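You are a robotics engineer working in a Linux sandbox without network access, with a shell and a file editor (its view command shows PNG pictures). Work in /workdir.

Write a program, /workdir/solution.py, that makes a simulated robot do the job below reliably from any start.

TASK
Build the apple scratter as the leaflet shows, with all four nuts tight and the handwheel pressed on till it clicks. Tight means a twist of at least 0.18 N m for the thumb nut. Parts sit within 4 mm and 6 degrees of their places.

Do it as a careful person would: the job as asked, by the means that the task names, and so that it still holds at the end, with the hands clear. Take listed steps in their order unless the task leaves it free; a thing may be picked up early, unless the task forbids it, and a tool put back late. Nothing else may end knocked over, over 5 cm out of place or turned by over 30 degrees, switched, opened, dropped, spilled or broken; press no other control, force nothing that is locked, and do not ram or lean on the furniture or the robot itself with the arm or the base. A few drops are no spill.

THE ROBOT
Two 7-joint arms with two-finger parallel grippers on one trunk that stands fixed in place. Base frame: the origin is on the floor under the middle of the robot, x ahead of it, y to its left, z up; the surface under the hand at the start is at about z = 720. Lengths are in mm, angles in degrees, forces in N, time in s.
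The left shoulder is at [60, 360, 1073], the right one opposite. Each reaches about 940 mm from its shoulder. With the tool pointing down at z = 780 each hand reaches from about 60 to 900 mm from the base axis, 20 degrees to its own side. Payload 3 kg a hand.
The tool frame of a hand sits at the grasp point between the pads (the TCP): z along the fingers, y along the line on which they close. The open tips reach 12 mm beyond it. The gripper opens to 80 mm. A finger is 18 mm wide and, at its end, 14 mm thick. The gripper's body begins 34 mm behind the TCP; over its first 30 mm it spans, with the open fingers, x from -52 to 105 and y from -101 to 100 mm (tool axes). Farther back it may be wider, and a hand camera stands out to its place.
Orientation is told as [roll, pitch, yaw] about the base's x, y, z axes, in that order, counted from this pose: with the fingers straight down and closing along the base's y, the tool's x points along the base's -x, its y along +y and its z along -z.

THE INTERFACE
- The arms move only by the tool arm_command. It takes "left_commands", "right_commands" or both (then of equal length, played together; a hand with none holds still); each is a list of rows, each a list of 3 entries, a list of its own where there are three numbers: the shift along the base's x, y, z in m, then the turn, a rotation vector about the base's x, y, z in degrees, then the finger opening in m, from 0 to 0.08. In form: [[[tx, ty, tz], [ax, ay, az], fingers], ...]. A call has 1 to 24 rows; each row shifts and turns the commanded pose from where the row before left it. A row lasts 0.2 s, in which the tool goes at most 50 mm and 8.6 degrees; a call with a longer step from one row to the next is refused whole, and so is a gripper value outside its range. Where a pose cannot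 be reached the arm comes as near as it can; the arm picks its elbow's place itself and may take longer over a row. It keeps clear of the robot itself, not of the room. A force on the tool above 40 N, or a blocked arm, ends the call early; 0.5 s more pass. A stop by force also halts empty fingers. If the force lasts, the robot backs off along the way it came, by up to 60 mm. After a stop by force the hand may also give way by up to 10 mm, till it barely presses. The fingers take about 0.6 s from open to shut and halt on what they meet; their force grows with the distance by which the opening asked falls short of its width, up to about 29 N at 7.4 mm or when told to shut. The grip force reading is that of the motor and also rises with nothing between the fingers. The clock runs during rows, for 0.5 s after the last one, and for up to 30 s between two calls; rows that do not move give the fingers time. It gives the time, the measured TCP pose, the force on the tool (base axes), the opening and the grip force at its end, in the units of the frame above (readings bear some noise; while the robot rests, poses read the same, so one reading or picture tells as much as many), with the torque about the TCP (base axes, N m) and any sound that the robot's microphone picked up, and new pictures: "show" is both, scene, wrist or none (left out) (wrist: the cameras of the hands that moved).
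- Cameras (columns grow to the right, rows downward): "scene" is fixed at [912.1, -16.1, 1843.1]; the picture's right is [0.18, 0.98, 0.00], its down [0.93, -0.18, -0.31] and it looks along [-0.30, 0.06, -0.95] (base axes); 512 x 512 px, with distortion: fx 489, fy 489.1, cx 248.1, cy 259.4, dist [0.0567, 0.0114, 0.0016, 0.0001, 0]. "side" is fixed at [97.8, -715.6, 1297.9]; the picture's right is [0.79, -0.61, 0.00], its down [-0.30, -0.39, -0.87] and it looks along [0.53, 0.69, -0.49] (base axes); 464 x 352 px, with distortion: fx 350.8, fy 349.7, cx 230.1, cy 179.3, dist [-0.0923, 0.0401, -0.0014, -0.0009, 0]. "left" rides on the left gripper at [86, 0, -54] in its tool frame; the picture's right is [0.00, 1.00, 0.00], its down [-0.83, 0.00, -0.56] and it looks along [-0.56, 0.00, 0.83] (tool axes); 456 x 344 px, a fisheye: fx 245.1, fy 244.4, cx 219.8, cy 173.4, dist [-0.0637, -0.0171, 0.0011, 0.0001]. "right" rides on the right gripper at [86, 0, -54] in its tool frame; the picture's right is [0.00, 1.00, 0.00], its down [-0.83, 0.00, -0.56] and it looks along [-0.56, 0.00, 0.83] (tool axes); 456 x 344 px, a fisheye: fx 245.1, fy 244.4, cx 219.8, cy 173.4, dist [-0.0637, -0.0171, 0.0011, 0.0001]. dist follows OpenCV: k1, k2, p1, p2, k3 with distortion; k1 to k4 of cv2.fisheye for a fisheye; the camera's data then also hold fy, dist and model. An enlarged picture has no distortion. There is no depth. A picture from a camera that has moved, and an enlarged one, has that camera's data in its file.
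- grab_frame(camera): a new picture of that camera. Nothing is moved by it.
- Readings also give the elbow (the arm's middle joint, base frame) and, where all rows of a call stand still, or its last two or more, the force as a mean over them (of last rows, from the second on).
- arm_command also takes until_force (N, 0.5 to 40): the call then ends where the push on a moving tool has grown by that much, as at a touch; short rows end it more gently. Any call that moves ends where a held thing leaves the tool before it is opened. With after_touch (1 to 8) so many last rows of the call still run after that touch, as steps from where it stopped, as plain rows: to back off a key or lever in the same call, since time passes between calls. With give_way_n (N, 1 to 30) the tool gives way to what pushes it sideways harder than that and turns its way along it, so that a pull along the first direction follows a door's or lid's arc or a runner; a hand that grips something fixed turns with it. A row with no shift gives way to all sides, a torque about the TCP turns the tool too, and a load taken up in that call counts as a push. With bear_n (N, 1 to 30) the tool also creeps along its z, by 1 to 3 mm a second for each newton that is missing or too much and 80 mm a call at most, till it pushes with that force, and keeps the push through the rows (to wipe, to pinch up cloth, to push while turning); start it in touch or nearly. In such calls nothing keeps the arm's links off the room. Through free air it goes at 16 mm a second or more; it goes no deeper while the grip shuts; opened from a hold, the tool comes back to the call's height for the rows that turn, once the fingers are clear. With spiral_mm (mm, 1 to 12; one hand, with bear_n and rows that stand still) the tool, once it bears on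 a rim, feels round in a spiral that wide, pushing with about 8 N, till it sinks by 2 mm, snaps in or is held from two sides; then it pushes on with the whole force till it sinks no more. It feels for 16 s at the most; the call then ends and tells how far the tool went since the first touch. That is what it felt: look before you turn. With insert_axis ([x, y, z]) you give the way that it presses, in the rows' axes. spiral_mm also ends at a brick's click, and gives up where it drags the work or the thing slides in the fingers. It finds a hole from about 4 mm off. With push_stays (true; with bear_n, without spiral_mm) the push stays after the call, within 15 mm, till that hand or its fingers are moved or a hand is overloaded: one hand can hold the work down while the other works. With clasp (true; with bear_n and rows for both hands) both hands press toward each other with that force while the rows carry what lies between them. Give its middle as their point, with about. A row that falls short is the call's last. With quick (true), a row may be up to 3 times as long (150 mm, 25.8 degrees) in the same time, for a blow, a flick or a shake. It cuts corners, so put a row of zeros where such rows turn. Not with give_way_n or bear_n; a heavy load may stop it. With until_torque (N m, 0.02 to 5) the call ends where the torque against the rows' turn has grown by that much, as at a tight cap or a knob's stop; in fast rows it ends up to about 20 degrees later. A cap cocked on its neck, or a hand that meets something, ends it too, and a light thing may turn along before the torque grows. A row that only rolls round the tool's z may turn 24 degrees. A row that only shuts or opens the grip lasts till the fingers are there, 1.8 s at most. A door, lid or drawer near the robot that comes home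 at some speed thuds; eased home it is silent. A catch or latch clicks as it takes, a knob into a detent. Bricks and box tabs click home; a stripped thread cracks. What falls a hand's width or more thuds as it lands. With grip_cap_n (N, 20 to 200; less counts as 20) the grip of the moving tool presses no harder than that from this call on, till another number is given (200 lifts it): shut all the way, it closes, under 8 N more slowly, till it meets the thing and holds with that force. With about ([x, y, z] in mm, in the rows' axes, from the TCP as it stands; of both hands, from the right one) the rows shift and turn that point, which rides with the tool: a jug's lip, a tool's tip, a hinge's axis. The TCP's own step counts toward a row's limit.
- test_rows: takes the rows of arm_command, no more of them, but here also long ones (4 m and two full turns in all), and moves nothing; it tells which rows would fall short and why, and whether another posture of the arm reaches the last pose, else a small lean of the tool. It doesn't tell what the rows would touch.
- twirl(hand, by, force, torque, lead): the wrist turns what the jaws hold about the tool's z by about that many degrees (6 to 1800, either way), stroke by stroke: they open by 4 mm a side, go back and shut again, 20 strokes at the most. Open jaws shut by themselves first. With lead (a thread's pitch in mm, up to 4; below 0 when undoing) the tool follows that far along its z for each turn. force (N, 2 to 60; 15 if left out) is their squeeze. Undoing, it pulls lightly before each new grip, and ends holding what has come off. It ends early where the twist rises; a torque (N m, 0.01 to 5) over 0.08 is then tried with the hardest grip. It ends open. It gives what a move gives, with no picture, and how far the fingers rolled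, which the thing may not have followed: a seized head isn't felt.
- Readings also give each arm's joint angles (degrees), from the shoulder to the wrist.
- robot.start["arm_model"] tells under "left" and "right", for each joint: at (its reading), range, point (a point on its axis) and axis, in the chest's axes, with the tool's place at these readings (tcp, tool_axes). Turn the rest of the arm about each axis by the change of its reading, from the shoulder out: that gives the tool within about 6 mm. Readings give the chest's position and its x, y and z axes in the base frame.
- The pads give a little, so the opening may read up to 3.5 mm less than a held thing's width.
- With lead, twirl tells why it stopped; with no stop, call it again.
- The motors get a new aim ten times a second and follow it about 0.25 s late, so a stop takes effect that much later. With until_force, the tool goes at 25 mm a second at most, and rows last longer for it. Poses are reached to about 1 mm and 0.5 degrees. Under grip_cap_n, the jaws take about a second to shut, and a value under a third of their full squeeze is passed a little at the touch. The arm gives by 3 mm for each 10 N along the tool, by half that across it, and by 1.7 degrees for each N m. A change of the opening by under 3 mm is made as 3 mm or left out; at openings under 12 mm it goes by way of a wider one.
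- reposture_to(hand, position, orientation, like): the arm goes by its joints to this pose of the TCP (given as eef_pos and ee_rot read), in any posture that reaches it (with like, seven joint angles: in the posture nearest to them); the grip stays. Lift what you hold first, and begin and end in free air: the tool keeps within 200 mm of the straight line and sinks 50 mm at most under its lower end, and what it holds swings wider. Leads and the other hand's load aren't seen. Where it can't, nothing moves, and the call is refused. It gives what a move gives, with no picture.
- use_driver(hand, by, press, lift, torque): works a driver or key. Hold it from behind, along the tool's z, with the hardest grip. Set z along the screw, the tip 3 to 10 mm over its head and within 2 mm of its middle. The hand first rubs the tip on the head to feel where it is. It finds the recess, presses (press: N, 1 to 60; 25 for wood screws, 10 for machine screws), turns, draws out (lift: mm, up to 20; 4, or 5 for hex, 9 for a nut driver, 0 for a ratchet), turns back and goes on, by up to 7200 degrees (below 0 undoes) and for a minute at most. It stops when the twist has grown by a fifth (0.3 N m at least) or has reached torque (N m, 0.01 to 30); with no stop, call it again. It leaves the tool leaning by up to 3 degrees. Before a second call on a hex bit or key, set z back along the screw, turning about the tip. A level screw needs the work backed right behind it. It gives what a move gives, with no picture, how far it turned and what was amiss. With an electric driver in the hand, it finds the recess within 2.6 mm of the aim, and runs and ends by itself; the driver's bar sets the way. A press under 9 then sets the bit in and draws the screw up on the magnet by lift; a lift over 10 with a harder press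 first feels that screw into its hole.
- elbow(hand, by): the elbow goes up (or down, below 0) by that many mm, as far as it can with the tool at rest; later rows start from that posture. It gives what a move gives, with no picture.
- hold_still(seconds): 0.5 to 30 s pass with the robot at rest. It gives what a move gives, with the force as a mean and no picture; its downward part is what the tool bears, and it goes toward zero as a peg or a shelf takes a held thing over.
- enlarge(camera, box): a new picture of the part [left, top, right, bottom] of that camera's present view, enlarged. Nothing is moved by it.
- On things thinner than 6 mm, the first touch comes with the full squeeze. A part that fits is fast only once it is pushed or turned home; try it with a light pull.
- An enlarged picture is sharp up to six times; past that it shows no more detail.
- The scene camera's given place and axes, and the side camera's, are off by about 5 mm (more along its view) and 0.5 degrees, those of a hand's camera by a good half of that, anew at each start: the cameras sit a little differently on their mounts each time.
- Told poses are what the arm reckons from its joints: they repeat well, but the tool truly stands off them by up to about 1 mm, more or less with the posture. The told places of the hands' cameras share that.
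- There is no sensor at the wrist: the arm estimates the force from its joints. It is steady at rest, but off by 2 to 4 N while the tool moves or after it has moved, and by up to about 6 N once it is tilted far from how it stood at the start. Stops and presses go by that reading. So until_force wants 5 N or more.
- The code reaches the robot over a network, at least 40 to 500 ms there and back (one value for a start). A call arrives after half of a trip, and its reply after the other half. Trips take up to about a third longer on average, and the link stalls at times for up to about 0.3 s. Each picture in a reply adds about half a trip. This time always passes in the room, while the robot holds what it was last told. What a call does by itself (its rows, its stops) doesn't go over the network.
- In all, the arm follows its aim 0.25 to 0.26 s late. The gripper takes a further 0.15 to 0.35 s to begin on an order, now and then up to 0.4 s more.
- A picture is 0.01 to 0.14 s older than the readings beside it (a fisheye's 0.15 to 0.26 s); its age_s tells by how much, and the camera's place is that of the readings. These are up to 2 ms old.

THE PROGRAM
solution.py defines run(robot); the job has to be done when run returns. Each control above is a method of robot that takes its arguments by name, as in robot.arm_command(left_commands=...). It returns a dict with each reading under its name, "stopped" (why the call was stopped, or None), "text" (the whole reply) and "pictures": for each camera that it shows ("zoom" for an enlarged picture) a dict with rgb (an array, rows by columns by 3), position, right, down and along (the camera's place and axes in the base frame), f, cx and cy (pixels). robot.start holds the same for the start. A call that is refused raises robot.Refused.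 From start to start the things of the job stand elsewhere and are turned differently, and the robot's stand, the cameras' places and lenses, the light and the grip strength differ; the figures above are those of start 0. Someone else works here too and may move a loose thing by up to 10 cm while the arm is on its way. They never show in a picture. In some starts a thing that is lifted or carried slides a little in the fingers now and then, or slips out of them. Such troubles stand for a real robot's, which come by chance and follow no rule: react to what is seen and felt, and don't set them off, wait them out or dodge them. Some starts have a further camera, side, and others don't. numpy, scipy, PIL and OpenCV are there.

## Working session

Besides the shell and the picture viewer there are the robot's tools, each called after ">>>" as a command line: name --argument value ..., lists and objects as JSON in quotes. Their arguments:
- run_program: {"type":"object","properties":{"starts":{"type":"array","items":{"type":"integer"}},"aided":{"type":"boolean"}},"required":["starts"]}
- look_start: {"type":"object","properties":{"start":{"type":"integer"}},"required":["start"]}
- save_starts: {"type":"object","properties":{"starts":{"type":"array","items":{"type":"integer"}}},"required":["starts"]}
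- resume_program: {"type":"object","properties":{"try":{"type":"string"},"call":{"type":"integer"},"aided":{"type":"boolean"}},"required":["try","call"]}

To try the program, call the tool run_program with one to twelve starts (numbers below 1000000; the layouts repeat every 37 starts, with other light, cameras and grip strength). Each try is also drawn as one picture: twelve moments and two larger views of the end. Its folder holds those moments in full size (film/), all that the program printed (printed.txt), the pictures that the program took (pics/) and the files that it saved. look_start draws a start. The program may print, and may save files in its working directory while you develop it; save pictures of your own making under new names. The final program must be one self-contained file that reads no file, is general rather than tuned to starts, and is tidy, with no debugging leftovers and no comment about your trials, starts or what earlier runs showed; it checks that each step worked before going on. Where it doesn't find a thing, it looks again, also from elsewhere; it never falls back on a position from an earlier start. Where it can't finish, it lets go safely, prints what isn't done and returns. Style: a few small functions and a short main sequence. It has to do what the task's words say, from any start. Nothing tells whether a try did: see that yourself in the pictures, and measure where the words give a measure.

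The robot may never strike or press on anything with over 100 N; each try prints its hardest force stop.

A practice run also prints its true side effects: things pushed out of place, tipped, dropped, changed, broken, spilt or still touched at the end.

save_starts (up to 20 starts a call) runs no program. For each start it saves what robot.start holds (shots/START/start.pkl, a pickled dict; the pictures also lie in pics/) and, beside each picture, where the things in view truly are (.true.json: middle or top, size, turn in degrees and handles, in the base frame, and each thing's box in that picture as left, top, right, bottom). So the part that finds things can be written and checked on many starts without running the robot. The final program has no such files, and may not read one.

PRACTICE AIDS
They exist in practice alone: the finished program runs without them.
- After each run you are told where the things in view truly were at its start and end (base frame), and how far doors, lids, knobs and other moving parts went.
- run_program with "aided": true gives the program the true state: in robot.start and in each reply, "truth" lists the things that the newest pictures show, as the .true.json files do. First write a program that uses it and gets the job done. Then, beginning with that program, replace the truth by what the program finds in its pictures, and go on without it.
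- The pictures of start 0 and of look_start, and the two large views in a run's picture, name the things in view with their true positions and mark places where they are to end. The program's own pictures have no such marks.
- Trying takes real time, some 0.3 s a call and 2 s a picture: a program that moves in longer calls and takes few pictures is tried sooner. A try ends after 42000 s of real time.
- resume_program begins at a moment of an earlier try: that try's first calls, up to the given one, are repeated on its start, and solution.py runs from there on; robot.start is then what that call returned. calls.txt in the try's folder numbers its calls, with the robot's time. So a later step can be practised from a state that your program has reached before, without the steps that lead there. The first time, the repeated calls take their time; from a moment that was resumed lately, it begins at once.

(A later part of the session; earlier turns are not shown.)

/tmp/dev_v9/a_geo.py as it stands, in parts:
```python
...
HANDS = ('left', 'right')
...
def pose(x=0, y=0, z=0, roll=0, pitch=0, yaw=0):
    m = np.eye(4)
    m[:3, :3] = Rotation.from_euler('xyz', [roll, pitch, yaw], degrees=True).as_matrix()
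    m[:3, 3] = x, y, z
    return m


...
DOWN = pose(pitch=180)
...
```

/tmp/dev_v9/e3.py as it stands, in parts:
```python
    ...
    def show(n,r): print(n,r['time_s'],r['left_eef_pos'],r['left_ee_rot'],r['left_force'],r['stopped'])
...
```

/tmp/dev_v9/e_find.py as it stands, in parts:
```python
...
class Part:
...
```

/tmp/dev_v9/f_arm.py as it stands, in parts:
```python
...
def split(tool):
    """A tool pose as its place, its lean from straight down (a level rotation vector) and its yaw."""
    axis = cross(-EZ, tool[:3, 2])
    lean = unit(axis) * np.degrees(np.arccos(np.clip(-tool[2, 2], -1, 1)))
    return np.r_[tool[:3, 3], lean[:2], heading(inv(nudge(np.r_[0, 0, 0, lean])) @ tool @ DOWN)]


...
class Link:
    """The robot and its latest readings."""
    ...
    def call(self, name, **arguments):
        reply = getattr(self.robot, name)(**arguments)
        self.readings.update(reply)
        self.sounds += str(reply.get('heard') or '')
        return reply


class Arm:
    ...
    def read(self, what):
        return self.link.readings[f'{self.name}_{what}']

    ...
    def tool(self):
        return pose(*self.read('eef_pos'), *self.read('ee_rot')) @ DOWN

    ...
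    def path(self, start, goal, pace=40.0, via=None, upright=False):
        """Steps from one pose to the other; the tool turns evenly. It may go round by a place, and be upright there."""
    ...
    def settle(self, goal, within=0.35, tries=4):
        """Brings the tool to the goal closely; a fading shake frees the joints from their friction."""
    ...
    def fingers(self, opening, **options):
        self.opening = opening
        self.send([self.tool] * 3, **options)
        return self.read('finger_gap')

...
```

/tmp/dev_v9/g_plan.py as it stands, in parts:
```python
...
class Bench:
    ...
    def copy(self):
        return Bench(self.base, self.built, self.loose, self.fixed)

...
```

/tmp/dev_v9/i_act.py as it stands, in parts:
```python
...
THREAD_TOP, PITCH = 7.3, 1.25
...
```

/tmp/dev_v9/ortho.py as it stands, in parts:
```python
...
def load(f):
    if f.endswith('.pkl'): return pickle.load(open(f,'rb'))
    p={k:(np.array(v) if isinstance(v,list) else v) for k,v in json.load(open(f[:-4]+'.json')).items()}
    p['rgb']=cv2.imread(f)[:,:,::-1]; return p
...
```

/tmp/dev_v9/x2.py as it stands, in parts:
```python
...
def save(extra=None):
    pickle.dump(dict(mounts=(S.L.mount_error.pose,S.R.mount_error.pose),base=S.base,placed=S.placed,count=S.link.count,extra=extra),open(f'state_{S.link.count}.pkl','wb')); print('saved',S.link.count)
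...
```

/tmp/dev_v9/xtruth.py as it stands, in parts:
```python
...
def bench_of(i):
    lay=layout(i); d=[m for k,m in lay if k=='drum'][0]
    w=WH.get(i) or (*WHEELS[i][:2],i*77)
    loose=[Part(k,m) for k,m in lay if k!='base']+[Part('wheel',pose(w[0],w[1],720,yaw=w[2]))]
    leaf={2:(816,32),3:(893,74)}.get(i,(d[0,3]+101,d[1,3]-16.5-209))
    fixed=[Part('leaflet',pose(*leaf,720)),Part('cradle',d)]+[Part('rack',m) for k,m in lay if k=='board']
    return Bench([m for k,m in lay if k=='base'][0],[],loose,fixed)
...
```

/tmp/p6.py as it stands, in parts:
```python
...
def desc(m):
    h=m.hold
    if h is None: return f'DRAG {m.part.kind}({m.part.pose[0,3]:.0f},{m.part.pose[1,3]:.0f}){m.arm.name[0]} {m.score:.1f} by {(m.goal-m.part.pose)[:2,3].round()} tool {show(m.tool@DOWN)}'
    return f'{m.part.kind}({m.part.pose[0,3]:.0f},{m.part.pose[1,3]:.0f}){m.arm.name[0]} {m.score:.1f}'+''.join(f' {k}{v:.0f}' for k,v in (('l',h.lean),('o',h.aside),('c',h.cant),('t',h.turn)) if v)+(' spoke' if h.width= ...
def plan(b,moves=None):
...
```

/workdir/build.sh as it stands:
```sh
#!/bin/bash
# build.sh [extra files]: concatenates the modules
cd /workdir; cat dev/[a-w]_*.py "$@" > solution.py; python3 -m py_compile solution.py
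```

>>> resume_program --try "038_start124" --call 875 --aided true

```text
start 124: the program ran to its end; ended at 2413 s after 49 calls; force stops 0; side effects: none; picture: runs/044_start124/film.png
truly, at the start (base frame, mm): scratter base middle [626.0, 111.0, 801.0], turned -92.0 degrees; pulp dish middle [674.0, 580.0, 735.0], turned -40.0 degrees; oak cheek middle [582.0, 233.0, 770.0], turned -92.0 degrees; top rail middle [383.0, -54.0, 731.0], turned -92.0 degrees; bronze bush middle [547.0, -50.0, 733.0], turned 40.0 degrees; oak cheek middle [554.0, 299.0, 770.0], turned 81.0 degrees; top rail middle [421.0, 103.0, 731.0], turned 2.0 degrees; bronze bush middle [374.0, -116.0, 733.0], turned 135.0 degrees; breast board middle [550.0, 400.0, 768.0], turned 0.0 degrees; breast board middle [550.0, 360.0, 768.0], turned 0.0 degrees; studded drum middle [741.0, 309.0, 758.0], turned 180.0 degrees; green hopper middle [573.0, -249.0, 751.0], turned -172.0 degrees; thumb nut middle [581.0, -105.0, 731.0], turned -99.0 degrees; thumb nut middle [809.0, -7.0, 731.0], turned 91.0 degrees; thumb nut middle [712.0, -50.0, 731.0], turned 94.0 degrees; thumb nut middle [800.0, 174.0, 731.0], turned -87.0 degrees
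truly, at the end (base frame, mm): scratter base middle [627.0, 113.0, 801.0], turned -93.0 degrees; pulp dish middle [628.0, 112.0, 750.0], turned -93.0 degrees; oak cheek middle [631.0, 172.0, 790.0], turned 87.0 degrees; top rail middle [631.0, 172.0, 851.0], turned 87.0 degrees; bronze bush middle [632.0, 171.0, 827.0], turned 87.0 degrees; oak cheek middle [624.0, 52.0, 790.0], turned -93.0 degrees; top rail middle [624.0, 53.0, 851.0], turned -93.0 degrees; bronze bush middle [624.0, 52.0, 827.0], turned -94.0 degrees; breast board middle [666.0, 109.0, 820.0], turned -93.0 degrees; breast board middle [590.0, 113.0, 820.0], turned -93.0 degrees; studded drum middle [627.0, 95.0, 833.0], turned 177.0 degrees; green hopper middle [628.0, 112.0, 893.0], turned -93.0 degrees; thumb nut middle [544.0, 57.0, 881.0], turned -60.0 degrees; thumb nut middle [710.0, 168.0, 881.0], turned 113.0 degrees; thumb nut middle [704.0, 49.0, 881.0], turned 129.0 degrees; thumb nut middle [550.0, 177.0, 881.0], turned 11.0 degrees
```

```bash
cd /workdir; cat $(ls -d runs/*_start124 | tail -1)/log.txt | cut -c1-300
```

```text
left [707.0, 166.8, 892.5] [0.0, 0.3, -137.1] [18.5, 33.6, -2.1, 97.6, 1.2, 48.6, -121.1] [([626.0, 111.0, 801.0], -92.0), ([709.0, 168.0, 881.0], -111.0)]
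0 7s None 60.0 1 None [707.0, 169.0, 891.9] 162.9 j3 17.2 [([626.0, 111.0, 801.0], -92.0), ([709.0, 168.0, 881.0], -174.0)]
1 8s None 60.0 1 None [706.1, 168.9, 893.0] 163.1 j3 23.5 [([626.0, 111.0, 801.0], -93.0), ([709.0, 168.0, 881.0], 135.0)]
2 16s the twist at the wrist rose to the torqu 47.0 2 None [706.1, 168.3, 892.3] -173.8 j3 21.2 [([626.0, 112.0, 801.0], -93.0), ([709.0, 168.0, 881.0], 119.0)]
3 8s None 60.0 1 None [706.5, 169.4, 892.0] 163.2 j3 30.4 [([626.0, 112.0, 801.0], -93.0), ([709.0, 168.0, 881.0], 119.0)]
4 8s None 60.0 1 None [706.0, 169.4, 892.6] 162.9 j3 33.2 [([626.0, 112.0, 801.0], -93.0), ([709.0, 168.0, 881.0], 118.0)]
5 8s None 60.0 1 None [706.5, 169.5, 893.0] 162.7 j3 33.3 [([626.0, 112.0, 801.0], -93.0), ([709.0, 168.0, 881.0], 118.0)]
6 8s None 60.0 1 None [706.0, 169.6, 892.8] 162.6 j3 33.7 [([626.0, 112.0, 801.0], -93.0), ([709.0, 168.0, 881.0], 117.0)]
7 8s None 60.0 1 None [705.6, 170.0, 892.6] 163.0 j3 33.7 [([626.0, 112.0, 801.0], -92.0), ([709.0, 168.0, 881.0], 117.0)]
8 8s None 60.0 1 None [705.4, 169.6, 893.2] 163.2 j3 33.8 [([627.0, 112.0, 801.0], -93.0), ([709.0, 168.0, 881.0], 116.0)]
9 8s None 60.0 1 None [705.5, 169.2, 892.7] 163.0 j3 34.2 [([627.0, 112.0, 801.0], -93.0), ([709.0, 168.0, 881.0], 116.0)]
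10 8s None 60.0 1 None [706.0, 169.4, 892.7] 162.8 j3 34.2 [([627.0, 112.0, 801.0], -93.0), ([709.0, 168.0, 881.0], 116.0)]
11 8s None 60.0 1 None [705.9, 169.4, 893.2] 163.1 j3 34.3 [([627.0, 112.0, 801.0], -93.0), ([709.0, 168.0, 881.0], 115.0)]
12 8s None 60.0 1 None [705.3, 170.1, 892.3] 162.6 j3 34.7 [([627.0, 112.0, 801.0], -93.0), ([709.0, 168.0, 881.0], 115.0)]
13 8s None 60.0 1 None [706.0, 169.9, 892.8] 163.3 j3 34.6 [([627.0, 112.0, 801.0], -93.0), ([709.0, 168.0, 881.0], 114.0)]
14 7s None 60.0 1 None [703.6, 170.0, 893.1] 163.1 j3 34.9 [([627.0, 112.0, 801.0], -93.0), ([710.0, 168.0, 881.0], 114.0)]
15 8s None 60.0 1 None [704.5, 170.8, 893.1] 163.0 j3 34.8 [([627.0, 113.0, 801.0], -93.0), ([710.0, 168.0, 881.0], 113.0)]
```

```bash
cd /workdir; cat > dev/xt3.py <<'E'


def run(robot):
    import pickle
    np.set_printoptions(suppress=True,precision=2,linewidth=220)
    start,force=open('/tmp/res.txt').read().split()
    s0=pickle.load(open('/workdir/shots/%s/start.pkl'%start,'rb'))
    class R:
        start={**s0,**{k:v for k,v in robot.start.items() if k!='pictures'}}
        def __getattr__(s,k): return getattr(robot,k)
    link=Link(R()); arms=[Arm(link,n) for n in HANDS]
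    arm=min(arms,key=lambda a:a.tool[2,3]); arm.opening=34; home=arm.tool
    out=open('log.txt','w',buffering=1)
    def truth():
        r=link.call('grab_frame',camera='scene'); T=r['truth']
        return [t.get('yaw') for t in (T['things'] if isinstance(T,dict) else T) if 'base' in t['name'] or 'nut' in t['name'] and np.linalg.norm(t['centre']-home[:3,3])<30]
    link.call('twirl',hand=arm.name,by=60,lead=PITCH,torque=0.3,force=60); arm.settle(home,1.0)
    link.call('twirl',hand=arm.name,by=20,lead=PITCH,torque=0.3,force=60); arm.settle(home,1.0)
    print('open',arm.read('ft_torque'),truth(),file=out)
    arm.fingers(0); print('shut',arm.read('ft_torque'),arm.read('grip_force'),truth(),file=out)
    z=[0,0,0]
    for k in range(22):
        r=link.call('arm_command',**{arm.name+'_commands':[[z,[0,0,-2],0]]*2+[[z,z,0]]*3})
        print(k,arm.read('ee_rot')[2],'T',arm.read('ft_torque'),'F',arm.read('force'),r.get('heard'),r['stopped'],truth(),file=out)
    arm.fingers(36); print('open',arm.read('ft_torque'),truth(),file=out)
E
./build.sh dev/xt3.py
```

```text
(no output)
```

>>> resume_program --try "038_start124" --call 875 --aided true

```text
start 124: the program ran to its end; ended at 2281 s after 54 calls; force stops 0; side effects: none; picture: runs/045_start124/film.png
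truly, at the start (base frame, mm): scratter base middle [626.0, 111.0, 801.0], turned -92.0 degrees; pulp dish middle [674.0, 580.0, 735.0], turned -40.0 degrees; oak cheek middle [582.0, 233.0, 770.0], turned -92.0 degrees; top rail middle [383.0, -54.0, 731.0], turned -92.0 degrees; bronze bush middle [547.0, -50.0, 733.0], turned 40.0 degrees; oak cheek middle [554.0, 299.0, 770.0], turned 81.0 degrees; top rail middle [421.0, 103.0, 731.0], turned 2.0 degrees; bronze bush middle [374.0, -116.0, 733.0], turned 135.0 degrees; breast board middle [550.0, 400.0, 768.0], turned 0.0 degrees; breast board middle [550.0, 360.0, 768.0], turned 0.0 degrees; studded drum middle [741.0, 309.0, 758.0], turned 180.0 degrees; green hopper middle [573.0, -249.0, 751.0], turned -172.0 degrees; thumb nut middle [581.0, -105.0, 731.0], turned -99.0 degrees; thumb nut middle [809.0, -7.0, 731.0], turned 91.0 degrees; thumb nut middle [712.0, -50.0, 731.0], turned 94.0 degrees; thumb nut middle [800.0, 174.0, 731.0], turned -87.0 degrees
truly, at the end (base frame, mm): scratter base middle [627.0, 111.0, 801.0], turned -93.0 degrees; pulp dish middle [627.0, 110.0, 750.0], turned -93.0 degrees; oak cheek middle [630.0, 170.0, 790.0], turned 87.0 degrees; top rail middle [630.0, 170.0, 851.0], turned 87.0 degrees; bronze bush middle [631.0, 170.0, 827.0], turned 87.0 degrees; oak cheek middle [624.0, 50.0, 790.0], turned -93.0 degrees; top rail middle [623.0, 51.0, 851.0], turned -93.0 degrees; bronze bush middle [624.0, 50.0, 827.0], turned -93.0 degrees; breast board middle [665.0, 108.0, 820.0], turned -93.0 degrees; breast board middle [590.0, 112.0, 820.0], turned -93.0 degrees; studded drum middle [627.0, 93.0, 833.0], turned 177.0 degrees; green hopper middle [628.0, 110.0,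 893.0], turned -93.0 degrees; thumb nut middle [544.0, 55.0, 881.0], turned -60.0 degrees; thumb nut middle [709.0, 167.0, 881.0], turned 108.0 degrees; thumb nut middle [704.0, 47.0, 881.0], turned 129.0 degrees; thumb nut middle [549.0, 175.0, 881.0], turned 12.0 degrees
```

```bash
cd /workdir; cat $(ls -d runs/*_start124 | tail -1)/log.txt | cut -c1-300
```

```text
open [0.05, -0.25, -0.11] [-92.0, 165.0]
shut [0.11, -0.23, -0.1] 39.3 [-92.0, 165.0]
0 -141.0 T [-0.08, -0.34, -0.04] F [-3.2, 3.2, 3.5] None None [-92.0, 161.0]
1 -145.1 T [0.07, -0.12, -0.02] F [-4.5, 2.5, 2.3] None None [-92.0, 157.0]
2 -149.2 T [-0.04, -0.32, -0.02] F [-6.1, 1.2, 1.0] None None [-92.0, 153.0]
3 -153.2 T [0.14, -0.28, 0.04] F [-5.7, 1.0, 2.7] None None [-92.0, 148.0]
4 -157.2 T [-0.3, -0.26, 0.03] F [-5.5, 3.1, 5.3] None None [-92.0, 144.0]
5 -161.2 T [-0.15, -0.21, -0.08] F [-6.2, 4.4, 4.2] None None [-92.0, 140.0]
6 -164.9 T [0.07, 0.01, 0.02] F [-4.3, 2.7, 3.4] None None [-92.0, 136.0]
7 -168.7 T [-0.24, -0.13, 0.03] F [-6.1, 4.9, 4.6] None None [-93.0, 131.0]
8 -173.0 T [-0.08, -0.35, -0.02] F [-3.2, 4.8, 1.1] None None [-93.0, 127.0]
9 -176.7 T [0.04, -0.57, 0.24] F [-5.2, 3.5, 0.7] None None [-93.0, 123.0]
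10 179.5 T [-0.1, -0.22, 0.03] F [-4.0, 4.0, 3.6] None None [-93.0, 119.0]
11 175.4 T [0.12, -0.22, 0.25] F [-4.2, 5.2, 1.0] None None [-93.0, 115.0]
12 171.5 T [0.19, -0.23, 0.31] F [-3.6, 4.7, 2.0] None None [-93.0, 111.0]
13 167.4 T [0.47, -0.53, 0.24] F [-4.2, 3.0, 2.7] None None [-93.0, 109.0]
14 163.6 T [0.04, -0.13, 0.05] F [-1.6, 4.3, 1.9] None None [-93.0, 109.0]
15 159.5 T [0.03, -0.38, 0.28] F [-3.1, 5.1, 2.8] None None [-93.0, 108.0]
16 155.3 T [0.27, -0.2, 0.1] F [-1.6, 4.1, 3.2] None None [-93.0, 108.0]
17 151.3 T [0.12, -0.35, 0.19] F [-1.2, 5.3, 2.9] None None [-93.0, 108.0]
18 147.2 T [0.02, -0.36, 0.09] F [-1.6, 4.6, 2.5] None None [-93.0, 108.0]
19 143.0 T [0.16, -0.25, -0.05] F [1.0, 5.5, 2.4] None None [-93.0, 108.0]
20 138.8 T [-0.07, -0.22, -0.07] F [2.4, 5.6, 1.3] None None [-93.0, 108.0]
21 134.9 T [-0.07, -0.05, -0.15] F [3.2, 4.9, 0.7] None None [-93.0, 108.0]
open [0.19, -0.23, -0.02] [-93.0, 108.0]
```

```bash
cd /workdir; grep -h "twirl in" runs/*/log.txt | sed 's/.*STOP //; s/ heard.*//' | sort | uniq -c; cat runs/038_start126/printed.txt | uniq -c; cat dev/xtruth.py; cat dev/dv.py | head -40
```

```text
    240 the twist at the wrist rose to the torque asked for
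      1 Trouble: the hand does not get at the nut
      1 Trouble: the wheel is not where it was
      1 Trouble: the nut does not get tight
     16 Trouble: no way to take a nut to its place
      1 Not done: nut, wheel
NAMES={'scratter base':'base','pulp dish':'dish','oak cheek':'cheek','top rail':'rail','bronze bush':'bush','breast board':'board','studded drum':'drum','green hopper':'hopper','thumb nut':'nut','red handwheel':'wheel'}
def layout(i):
    seen={}
    for f in glob.glob(f'/workdir/shots/{i}/pics/*.true.json'):
        for t in json.load(open(f))['things']: seen[(t['name'],tuple(t['centre']))]=t
    out=[]
    for t in seen.values():
        k=NAMES[t['name']]
        out.append((k,pose(t['centre'][0],t['centre'][1]+16.5,758,yaw=-90) if k=='drum' else pose(*t['centre'][:2],t['foot_top_z'][0],yaw=t['yaw'])))
    return out
def start(i): return pickle.load(open(f'/workdir/shots/{i}/start.pkl','rb'))
SURVEYED=sorted(int(f.split('start')[1].split('/')[0]) for f in glob.glob('/workdir/runs/01[78]_start*/views.pkl'))
def survey(i,calibrated=True):
    o=pickle.load(open(glob.glob(f'/workdir/runs/01[78]_start{i}/views.pkl')[0],'rb'))
    mounts={h:Item([],np.eye(4),(3,3,3,.4,.4,.4)) for h in HANDS}
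    views=[View(v['picture'],mounts[v['hand']],v['gap']) for v in o]
    for v,r in zip(views,o): v.tag,v.hand=r['tag'],r['hand']
    if calibrated:
        lay=layout(i); b=single('base',[m for k,m in lay if k=='base'][0],(3,3,0,0,0,3))
        refine([v for v in views if v.tag=='cal'],[b],[(SHAPES[k],m) for k,m in lay if k=='cheek'],list(mounts.values()),rounds=(5,4,3,2,1.5,1,.7))
    return views,mounts
WHEELS=pickle.load(open('/tmp/wheels.pkl','rb')); WH={0:(811,-305,-126),1:(814,-366,122),2:(830,-285,-9),3:(885,-255,125),5:(849,-198,115),6:(797,-452,34),7:(781,-230,62),9:(864,-229,-132),11:(813,-325,96),14:(942,-252,-84),16:(803,-402,-81),22:(807,-343,128),26:(941,-370,144),33:(665,-210,-81)}
def bench_of(i):
    lay=layout(i); d=[m for k,m in lay if k=='drum'][0]
    w=WH.get(i) or (*WHEELS[i][:2],i*77)
    loose=[Part(k,m) for k,m in lay if k!='base']+[Part('wheel',pose(w[0],w[1],720,yaw=w[2]))]
    leaf={2:(816,32),3:(893,74)}.get(i,(d[0,3]+101,d[1,3]-16.5-209))
    fixed=[Part('leaflet',pose(*leaf,720)),Part('cradle',d)]+[Part('rack',m) for k,m in lay if k=='board']
    return Bench([m for k,m in lay if k=='base'][0],[],loose,fixed)
def fake_arms():
    class Rb: start=start(1)
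    link=Link(Rb()); return [Arm(link,h) for h in HANDS]
import glob,pickle,json,sys,time,os
for _f in sorted(glob.glob('/workdir/dev/[a-w]_*.py')): exec(compile(open(_f).read(),_f,'exec'))
np.set_printoptions(suppress=True,precision=2,linewidth=200)
def load(f):
    if f.endswith('.pkl'): return pickle.load(open(f,'rb'))
    p={k:(np.array(v) if isinstance(v,list) else v) for k,v in json.load(open(f[:-4]+'.json')).items()}
    p['rgb']=cv2.imread(f)[:,:,::-1]; return p
def tile(ims,cols,out='/tmp/a.png'):
    H=max(i.shape[0] for i in ims);W=max(i.shape[1] for i in ims)
    o=np.zeros((H*((len(ims)+cols-1)//cols),W*cols,3),np.uint8)
    for k,i in enumerate(ims): o[k//cols*H:k//cols*H+i.shape[0],k%cols*W:k%cols*W+i.shape[1]]=i
    cv2.imwrite(out,o)
def draw(view,items,others=(),scale=1,label='',gamma=0.75):
    im=(255*(view.rgb[:,:,::-1]/255)**gamma).astype(np.uint8).copy()
    if scale!=1: im=cv2.resize(im,None,fx=scale,fy=scale,interpolation=cv2.INTER_CUBIC)
    for e in gather([view],items,others,2):
        w=e.nearest(np.zeros(e.count),max(0.4,e.pixel))[1]
        for q,k in zip((view.project(e.points)+.5)*scale-.5,w):
            cv2.circle(im,(int(q[0]*16),int(q[1]*16)),14,(255,255,0) if k>.4 else (255,0,255),-1,cv2.LINE_AA,4)
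    cv2.putText(im,label,(3,14),0,.45,(0,255,255))
    return im
def ortho(view,frame,half,size=540,grid=10,label='',gamma=0.7):
    s=size/(2*half); u=(np.arange(size)+.5)/s-half
    U,V=np.meshgrid(u,-u)
    im=view.sample(carry(frame,np.dstack([U,V,0*U])))[:,:,::-1]
    im=np.clip(255*(im/255.)**gamma,0,255).astype(np.uint8).copy()
    for g in np.arange(-(half//grid)*grid,half+1,grid):
        for g2 in np.arange(-(half//grid)*grid,half+1,grid):
            cv2.circle(im,(int((g+half)*s),int((g2+half)*s)),1,(255,255,0) if g and g2 else (255,0,255),-1)
        if g%(2*grid)==0:
            cv2.putText(im,'%d'%g,(int((g+half)*s)-8,size-3),0,.35,(0,255,255)); cv2.putText(im,'%d'%g,(0,int((half-g)*s)+3),0,.35,(0,255,255))
    cv2.putText(im,label,(30,14),0,.5,(0,0,255))
    return im
def show(m): return '(%.1f %.1f %.1f | %.2f %.2f %.2f)'%(*m[:3,3],*Rotation.from_matrix(m[:3,:3]).as_euler('xyz',degrees=True))
```

View /workdir/runs/038_start126/film.png

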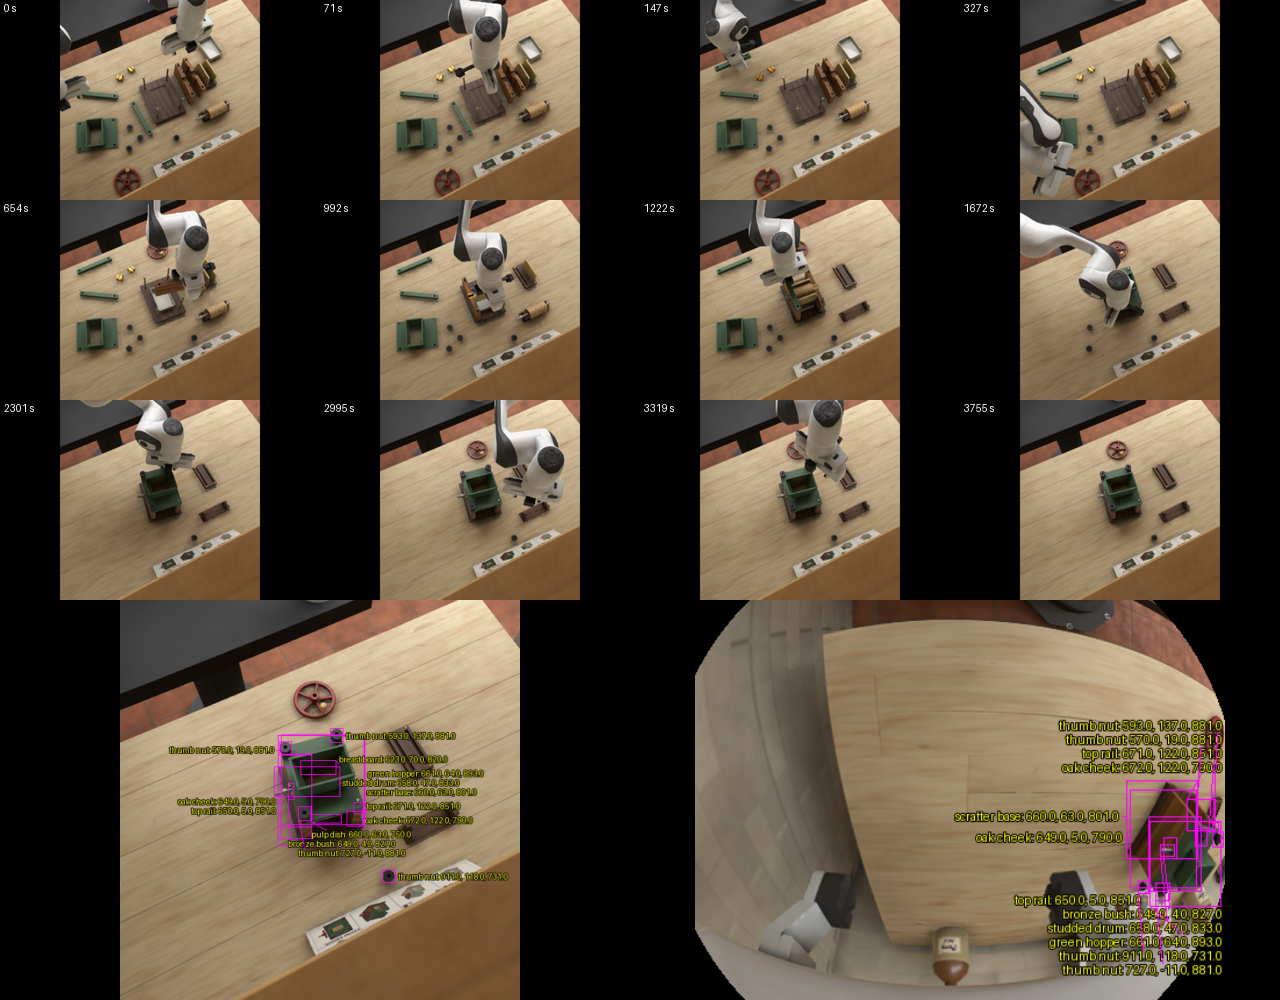

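```bash
cd /workdir; awk '$2>140 && $2<300 {printf "%s:%s:%s ", $1,$2,substr($4,1,5)}' runs/038_start126/calls.txt; echo; ls runs/038_start126/pics | head -80 | tr '\n' ' '; cat > /tmp/q1.py <<'E'
exec(open('/tmp/p6.py').read())
b=bench_of(15); print(show(b.base),[(p.kind,show(p.pose)) for p in b.fixed if p.kind=='leaflet'])
moves=[]; print(plan(b,moves))
for m,bb in moves[:6]: print(m.arm,m.part.kind,round(m.score,1),show(m.part.pose),show(m.tool@DOWN),m.hold and (m.hold.lean,m.hold.aside,m.hold.cant))
for n,(m,bb) in enumerate(moves):
    if len(bb.built) in (0,) and n in (0,) or len(bb.built)==14 and m.seat is not None:
        c=bb.copy(); nut=Part('nut',pose(911,118,720)); c.loose.append(nut)
        for f in (best_fetching,best_drag):
            mv=f(arms,c,nut); print(len(bb.built),f.__name__,mv.arm and desc(mv),mv.arm and show(mv.tool@DOWN))
E
python3 /tmp/q1.py
```

```text
64:144.6:arm_c 65:147.3:arm_c 66:148.4:repos 67:150.2:arm_c 68:150.4:enlar 69:153.2:arm_c 70:155.6:arm_c 71:157.9:arm_c 72:160.3:arm_c 73:162.2:arm_c 74:164.6:arm_c 75:166.3:arm_c 76:168.7:arm_c 77:168.9:enlar 78:182.2:arm_c 79:184.7:arm_c 80:186.1:repos 81:188.4:arm_c 82:188.7:enlar 83:189.0:test_ 84:191.9:arm_c 85:193.6:arm_c 86:194.7:arm_c 87:195.9:arm_c 88:197.8:arm_c 89:198.9:arm_c 90:201.7:arm_c 91:207.2:arm_c 92:209.5:arm_c 93:210.8:repos 94:216.1:arm_c 95:216.4:grab_ 96:218.2:repos 97:220.9:arm_c 98:221.1:grab_ 99:224.2:arm_c 100:224.4:grab_ 101:225.9:repos 102:228.7:arm_c 103:228.9:grab_ 104:234.0:arm_c 105:239.3:arm_c 106:239.6:grab_ 107:241.4:repos 108:244.2:arm_c 109:244.4:grab_ 110:247.4:arm_c 111:247.7:grab_ 112:249.2:repos 113:251.9:arm_c 114:252.2:grab_ 115:253.4:repos 116:263.2:arm_c 117:267.1:arm_c 118:267.4:grab_ 119:269.0:repos 120:269.2:enlar 121:273.8:arm_c 122:274.0:grab_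 123:275.4:repos 124:275.7:enlar 125:280.2:arm_c 126:280.5:grab_ 127:281.9:repos 128:282.1:enlar 
000_left.json 000_left.png 000_right.json 000_right.png 000_scene.json 000_scene.png 000_side.json 000_side.png 005_left.json 005_left.png 008_left.json 008_left.png 011_left.json 011_left.png 014_left.json 014_left.png 021_right.json 021_right.png 023_right.json 023_right.png 026_right.json 026_right.png 029_right.json 029_right.png 034_right.json 034_right.png 036_right.json 036_right.png 040_right.json 040_right.png 044_right.json 044_right.png 052_left.json 052_left.png 056_left.json 056_left.png 060_left.json 060_left.png 064_left.json 064_left.png 068_left.json 068_left.png 069_zoom.json 069_zoom.png 073_zoom.json 073_zoom.png 081_zoom.json 081_zoom.png 088_zoom.json 088_zoom.png 099_zoom.json 099_zoom.png 1001_left.json 1001_left.png 1003_left.json 1003_left.png 1006_left.json 1006_left.png 1011_right.json 1011_right.png 1013_right.json 1013_right.png 1015_right.json 1015_right.png 1018_right.json 1018_right.png 1023_left.json 1023_left.png 1025_zoom.json 1025_zoom.png 1028_left.json 1028_left.png 1030_zoom.json 1030_zoom.png 1033_left.json 1033_left.png 1035_zoom.json 1035_zoom.png 1041_left.json 1041_left.png (667.0 72.0 720.0 | 0.00 0.00 -94.00) [('leaflet', '(942.0 50.0 720.0 | 0.00 0.00 0.00)')]
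 r @0[wheel(932,-237)r 1.7 l40] @0[nut(874,43)l -1.0 l31 o21 c-4] 36s/6
left rail 10.5 (711.0 -63.0 720.0 | 0.00 0.00 -87.00) (669.1 -65.2 736.4 | 0.00 10.00 3.00) (10, 0, 0)
right wheel 1.7 (932.0 -237.0 720.0 | 0.00 0.00 75.00) (926.2 -238.6 748.0 | 0.00 40.00 -165.00) (40, 0, 0)
left nut -1.0 (874.0 43.0 720.0 | 0.00 0.00 -82.00) (860.9 25.0 740.9 | 3.89 31.26 159.52) (np.float64(31.259008698133858), np.float64(21.449817578392164), np.float64(-3.892077836605609))
left dish 5.1 (524.0 436.0 720.0 | 0.00 0.00 93.00) (543.8 478.3 745.0 | 0.00 -0.00 -177.00) (0, 0, 0)
left cheek 7.8 (655.0 199.0 720.0 | 0.00 0.00 -95.00) (677.9 197.0 808.0 | 0.00 -0.00 175.00) (0, 0, 0)
left cheek 7.5 (645.0 255.0 720.0 | 0.00 0.00 90.00) (668.0 255.0 808.0 | 0.00 -0.00 180.00) (0, 0, 0)
0 best_fetching nut(911,118)l -13.2 l42 c0 (905.0 117.6 743.9 | -0.08 41.70 -175.94)
0 best_drag DRAG nut(911,118)l -19.1 by [-106.  -28.] tool (909.2 115.0 757.4 | -0.00 42.00 135.00) (909.2 115.0 757.4 | -0.00 42.00 135.00)
14 best_fetching nut(911,118)l -13.2 l42 c0 (905.0 117.6 743.9 | -0.08 41.70 -175.94)
14 best_drag DRAG nut(911,118)l -18.4 by [-217.  125.] tool (909.2 118.0 757.4 | -0.00 42.00 135.00) (909.2 118.0 757.4 | -0.00 42.00 135.00)
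```

```bash
cd /workdir; ls runs/038_start126/pics/*.png | sed 's/.*\///' | sort -n | sed -n 22,44p | tr '\n' ' '; python3 - <<'E'
from PIL import Image, ImageDraw
import glob,os
fs=sorted(glob.glob('runs/038_start126/pics/*.png'),key=lambda f:int(os.path.basename(f).split('_')[0]))
fs=[f for f in fs if 85<=int(os.path.basename(f).split('_')[0])<=150][:8]
W=Image.new('RGB',(460*4,460*2))
for k,f in enumerate(fs):
    im=Image.open(f).convert('RGB'); im.thumbnail((456,456)); ImageDraw.Draw(im).text((5,5),os.path.basename(f),fill='red'); W.paste(im,(460*(k%4),460*(k//4)))
W.save('/tmp/a.png')
E
```

```text
069_zoom.png 073_zoom.png 081_zoom.png 088_zoom.png 099_zoom.png 105_zoom.png 120_left.png 124_left.png 126_left.png 129_left.png 133_right.png 136_right.png 139_right.png 142_right.png 147_left.png 149_zoom.png 151_left.png 153_zoom.png 156_left.png 158_zoom.png 168_zoom.png 176_zoom.png 181_left.png 
```

View /tmp/a.png

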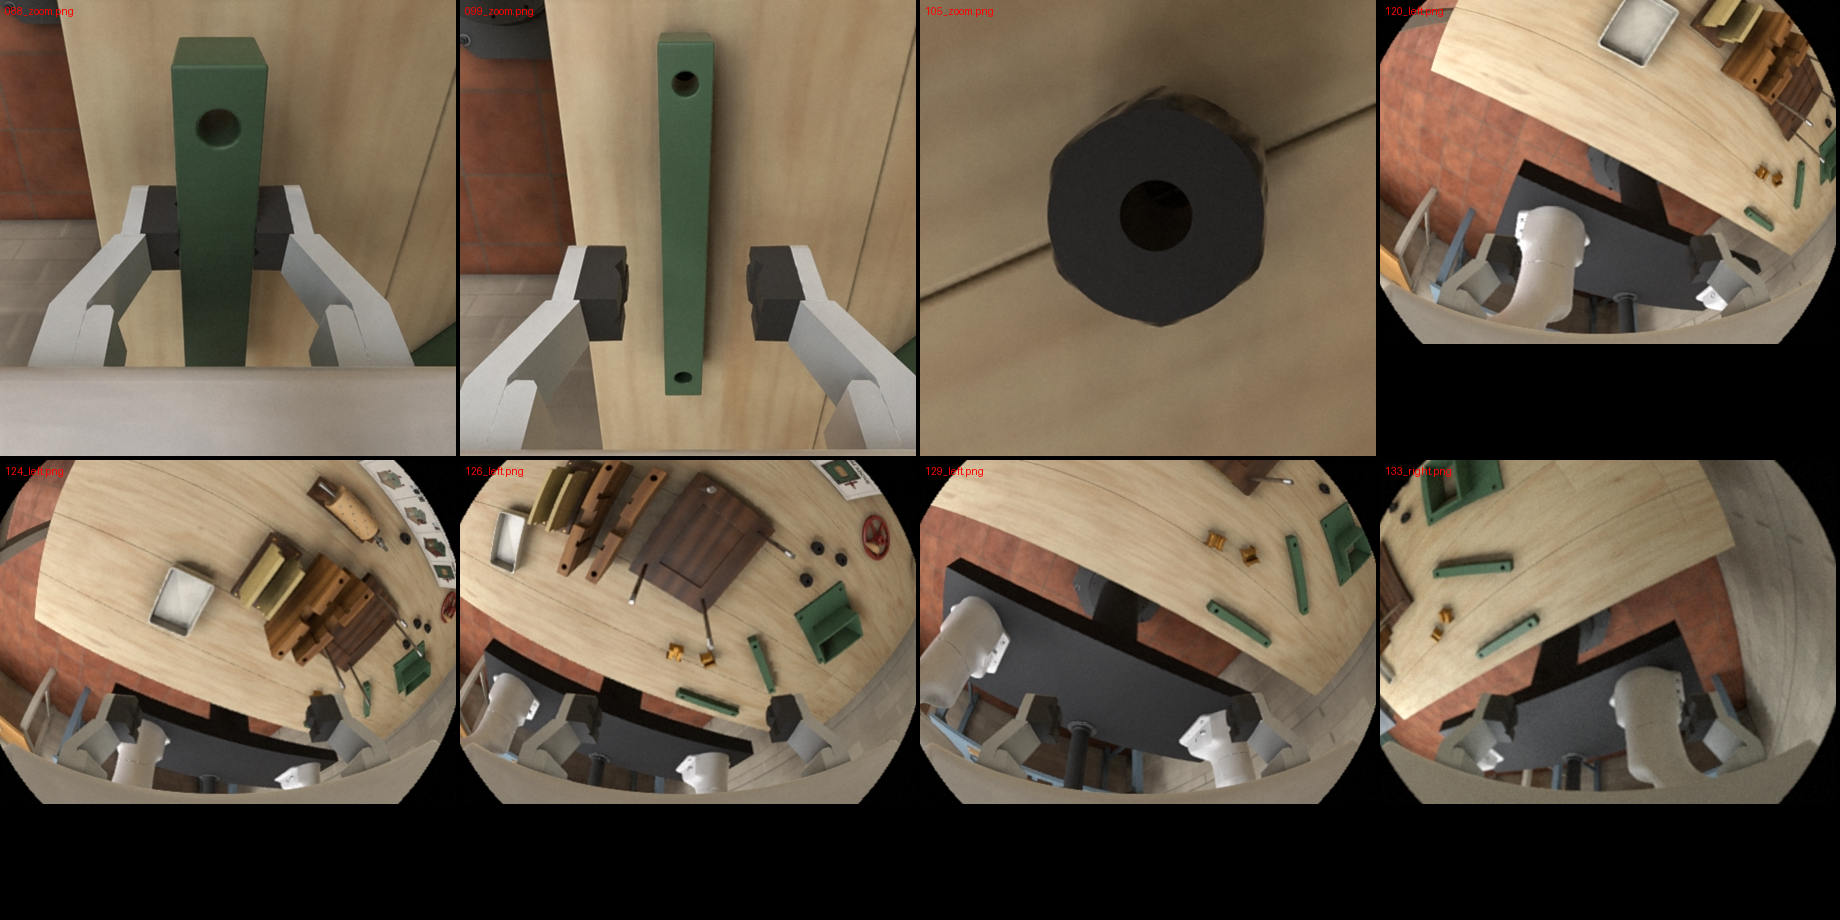

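```bash
cd /workdir; cat > solution.py <<'E'
def run(robot):
    s = robot.start
    print(s.get('stopped'), s['left_eef_pos'], s['left_ee_rot'], s['left_force'], s['left_joint angles'], s['left_finger_gap'])
    r = robot.grab_frame(camera='left')
E
```

```text
(no output)
```

>>> resume_program --try "038_start126" --call 84

```text
start 126: the program ran to its end; ended at 192 s after 1 calls; force stops 0; side effects: none; picture: runs/046_start126/film.png
truly, at the start (base frame, mm): scratter base middle [667.0, 72.0, 801.0], turned -94.0 degrees; pulp dish middle [524.0, 436.0, 735.0], turned 93.0 degrees; oak cheek middle [655.0, 199.0, 770.0], turned -95.0 degrees; top rail middle [711.0, -63.0, 731.0], turned -87.0 degrees; bronze bush middle [448.0, 2.0, 733.0], turned -166.0 degrees; oak cheek middle [645.0, 255.0, 770.0], turned 90.0 degrees; top rail middle [507.0, -203.0, 731.0], turned 148.0 degrees; bronze bush middle [465.0, -70.0, 733.0], turned -34.0 degrees; breast board middle [650.0, 350.0, 768.0], turned 0.0 degrees; breast board middle [650.0, 310.0, 768.0], turned 0.0 degrees; studded drum middle [841.0, 259.0, 758.0], turned 180.0 degrees; green hopper middle [686.0, -286.0, 751.0], turned -20.0 degrees; thumb nut middle [874.0, 43.0, 731.0], turned -82.0 degrees; thumb nut middle [796.0, -111.0, 731.0], turned -164.0 degrees; thumb nut middle [729.0, -134.0, 731.0], turned -44.0 degrees; thumb nut middle [819.0, -177.0, 731.0], turned -91.0 degrees
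truly, at the end (base frame, mm): scratter base middle [667.0, 72.0, 801.0], turned -94.0 degrees; pulp dish middle [524.0, 436.0, 735.0], turned 93.0 degrees; oak cheek middle [655.0, 199.0, 770.0], turned -95.0 degrees; top rail middle [340.0, -161.0, 731.0], turned -180.0 degrees; bronze bush middle [448.0, 2.0, 733.0], turned -166.0 degrees; oak cheek middle [645.0, 255.0, 770.0], turned 90.0 degrees; top rail middle [507.0, -203.0, 731.0], turned 148.0 degrees; bronze bush middle [465.0, -70.0, 733.0], turned -34.0 degrees; breast board middle [650.0, 350.0, 768.0], turned 0.0 degrees; breast board middle [650.0, 310.0, 768.0], turned 0.0 degrees; studded drum middle [841.0, 259.0, 758.0], turned 180.0 degrees; green hopper middle [686.0, -286.0, 751.0], turned -20.0 degrees; thumb nut middle [911.0, 118.0, 731.0], turned -83.0 degrees; thumb nut middle [796.0, -111.0, 731.0], turned -164.0 degrees; thumb nut middle [729.0, -134.0, 731.0], turned -44.0 degrees; thumb nut middle [819.0, -177.0, 731.0], turned -91.0 degrees
None [859.4, 24.9, 762.6] [0.8, 29.6, 157.0] [3.3, -1.2, -1.7] [21.1, 79.3, 3.2, 45.5, -2.9, 25.7, -180.1] 79.5
```

>>> resume_program --try "038_start126" --call 86

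```text
start 126: the program ran to its end; ended at 195 s after 1 calls; force stops 0; side effects: none; picture: runs/047_start126/film.png
truly, at the start (base frame, mm): scratter base middle [667.0, 72.0, 801.0], turned -94.0 degrees; pulp dish middle [524.0, 436.0, 735.0], turned 93.0 degrees; oak cheek middle [655.0, 199.0, 770.0], turned -95.0 degrees; top rail middle [711.0, -63.0, 731.0], turned -87.0 degrees; bronze bush middle [448.0, 2.0, 733.0], turned -166.0 degrees; oak cheek middle [645.0, 255.0, 770.0], turned 90.0 degrees; top rail middle [507.0, -203.0, 731.0], turned 148.0 degrees; bronze bush middle [465.0, -70.0, 733.0], turned -34.0 degrees; breast board middle [650.0, 350.0, 768.0], turned 0.0 degrees; breast board middle [650.0, 310.0, 768.0], turned 0.0 degrees; studded drum middle [841.0, 259.0, 758.0], turned 180.0 degrees; green hopper middle [686.0, -286.0, 751.0], turned -20.0 degrees; thumb nut middle [874.0, 43.0, 731.0], turned -82.0 degrees; thumb nut middle [796.0, -111.0, 731.0], turned -164.0 degrees; thumb nut middle [729.0, -134.0, 731.0], turned -44.0 degrees; thumb nut middle [819.0, -177.0, 731.0], turned -91.0 degrees
truly, at the end (base frame, mm): scratter base middle [667.0, 72.0, 801.0], turned -94.0 degrees; pulp dish middle [524.0, 436.0, 735.0], turned 93.0 degrees; oak cheek middle [655.0, 199.0, 770.0], turned -95.0 degrees; top rail middle [340.0, -161.0, 731.0], turned -180.0 degrees; bronze bush middle [448.0, 2.0, 733.0], turned -166.0 degrees; oak cheek middle [645.0, 255.0, 770.0], turned 90.0 degrees; top rail middle [507.0, -203.0, 731.0], turned 148.0 degrees; bronze bush middle [465.0, -70.0, 733.0], turned -34.0 degrees; breast board middle [650.0, 350.0, 768.0], turned 0.0 degrees; breast board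 middle [650.0, 310.0, 768.0], turned 0.0 degrees; studded drum middle [841.0, 259.0, 758.0], turned 180.0 degrees; green hopper middle [686.0, -286.0, 751.0], turned -20.0 degrees; thumb nut middle [911.0, 118.0, 731.0], turned -83.0 degrees; thumb nut middle [796.0, -111.0, 731.0], turned -164.0 degrees; thumb nut middle [729.0, -134.0, 731.0], turned -44.0 degrees; thumb nut middle [819.0, -177.0, 731.0], turned -91.0 degrees
None [863.1, 22.2, 768.5] [0.7, 30.2, 156.8] [3.1, -1.7, -3.2] [21.1, 80.0, 3.4, 43.6, -3.3, 26.3, -180.1] 79.5
```

>>> resume_program --try "038_start126" --call 89

```text
start 126: the program ran to its end; ended at 199 s after 1 calls; force stops 0; side effects: none; picture: runs/048_start126/film.png
truly, at the start (base frame, mm): scratter base middle [667.0, 72.0, 801.0], turned -94.0 degrees; pulp dish middle [524.0, 436.0, 735.0], turned 93.0 degrees; oak cheek middle [655.0, 199.0, 770.0], turned -95.0 degrees; top rail middle [711.0, -63.0, 731.0], turned -87.0 degrees; bronze bush middle [448.0, 2.0, 733.0], turned -166.0 degrees; oak cheek middle [645.0, 255.0, 770.0], turned 90.0 degrees; top rail middle [507.0, -203.0, 731.0], turned 148.0 degrees; bronze bush middle [465.0, -70.0, 733.0], turned -34.0 degrees; breast board middle [650.0, 350.0, 768.0], turned 0.0 degrees; breast board middle [650.0, 310.0, 768.0], turned 0.0 degrees; studded drum middle [841.0, 259.0, 758.0], turned 180.0 degrees; green hopper middle [686.0, -286.0, 751.0], turned -20.0 degrees; thumb nut middle [874.0, 43.0, 731.0], turned -82.0 degrees; thumb nut middle [796.0, -111.0, 731.0], turned -164.0 degrees; thumb nut middle [729.0, -134.0, 731.0], turned -44.0 degrees; thumb nut middle [819.0, -177.0, 731.0], turned -91.0 degrees
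truly, at the end (base frame, mm): scratter base middle [668.0, 74.0, 801.0], turned -95.0 degrees; pulp dish middle [524.0, 436.0, 735.0], turned 93.0 degrees; oak cheek middle [655.0, 199.0, 770.0], turned -95.0 degrees; top rail middle [340.0, -161.0, 731.0], turned -180.0 degrees; bronze bush middle [448.0, 2.0, 733.0], turned -166.0 degrees; oak cheek middle [645.0, 255.0, 770.0], turned 90.0 degrees; top rail middle [507.0, -203.0, 731.0], turned 148.0 degrees; bronze bush middle [465.0, -70.0, 733.0], turned -34.0 degrees; breast board middle [650.0, 350.0, 768.0], turned 0.0 degrees; breast board middle [650.0, 310.0, 768.0], turned 0.0 degrees; studded drum middle [841.0, 259.0, 758.0], turned 180.0 degrees; green hopper middle [686.0, -286.0, 751.0], turned -20.0 degrees; thumb nut middle [911.0, 118.0, 731.0], turned -83.0 degrees; thumb nut middle [796.0, -111.0, 731.0], turned -164.0 degrees; thumb nut middle [729.0, -134.0, 731.0], turned -44.0 degrees; thumb nut middle [819.0, -177.0, 731.0], turned -91.0 degrees
None [861.6, 23.0, 765.3] [0.7, 30.2, 156.6] [3.5, -1.9, -2.6] [20.9, 79.9, 3.8, 44.3, -3.7, 25.7, -180.1] 79.5
```

```bash
cd /workdir; ./build.sh; for d in $(ls -d runs/*_start126 | tail -3); do cat $d/printed.txt | cut -c1-400; done
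```

```text
None [859.4, 24.9, 762.6] [0.8, 29.6, 157.0] [3.3, -1.2, -1.7] [21.1, 79.3, 3.2, 45.5, -2.9, 25.7, -180.1] 79.5
None [863.1, 22.2, 768.5] [0.7, 30.2, 156.8] [3.1, -1.7, -3.2] [21.1, 80.0, 3.4, 43.6, -3.3, 26.3, -180.1] 79.5
None [861.6, 23.0, 765.3] [0.7, 30.2, 156.6] [3.5, -1.9, -2.6] [20.9, 79.9, 3.8, 44.3, -3.7, 25.7, -180.1] 79.5
```

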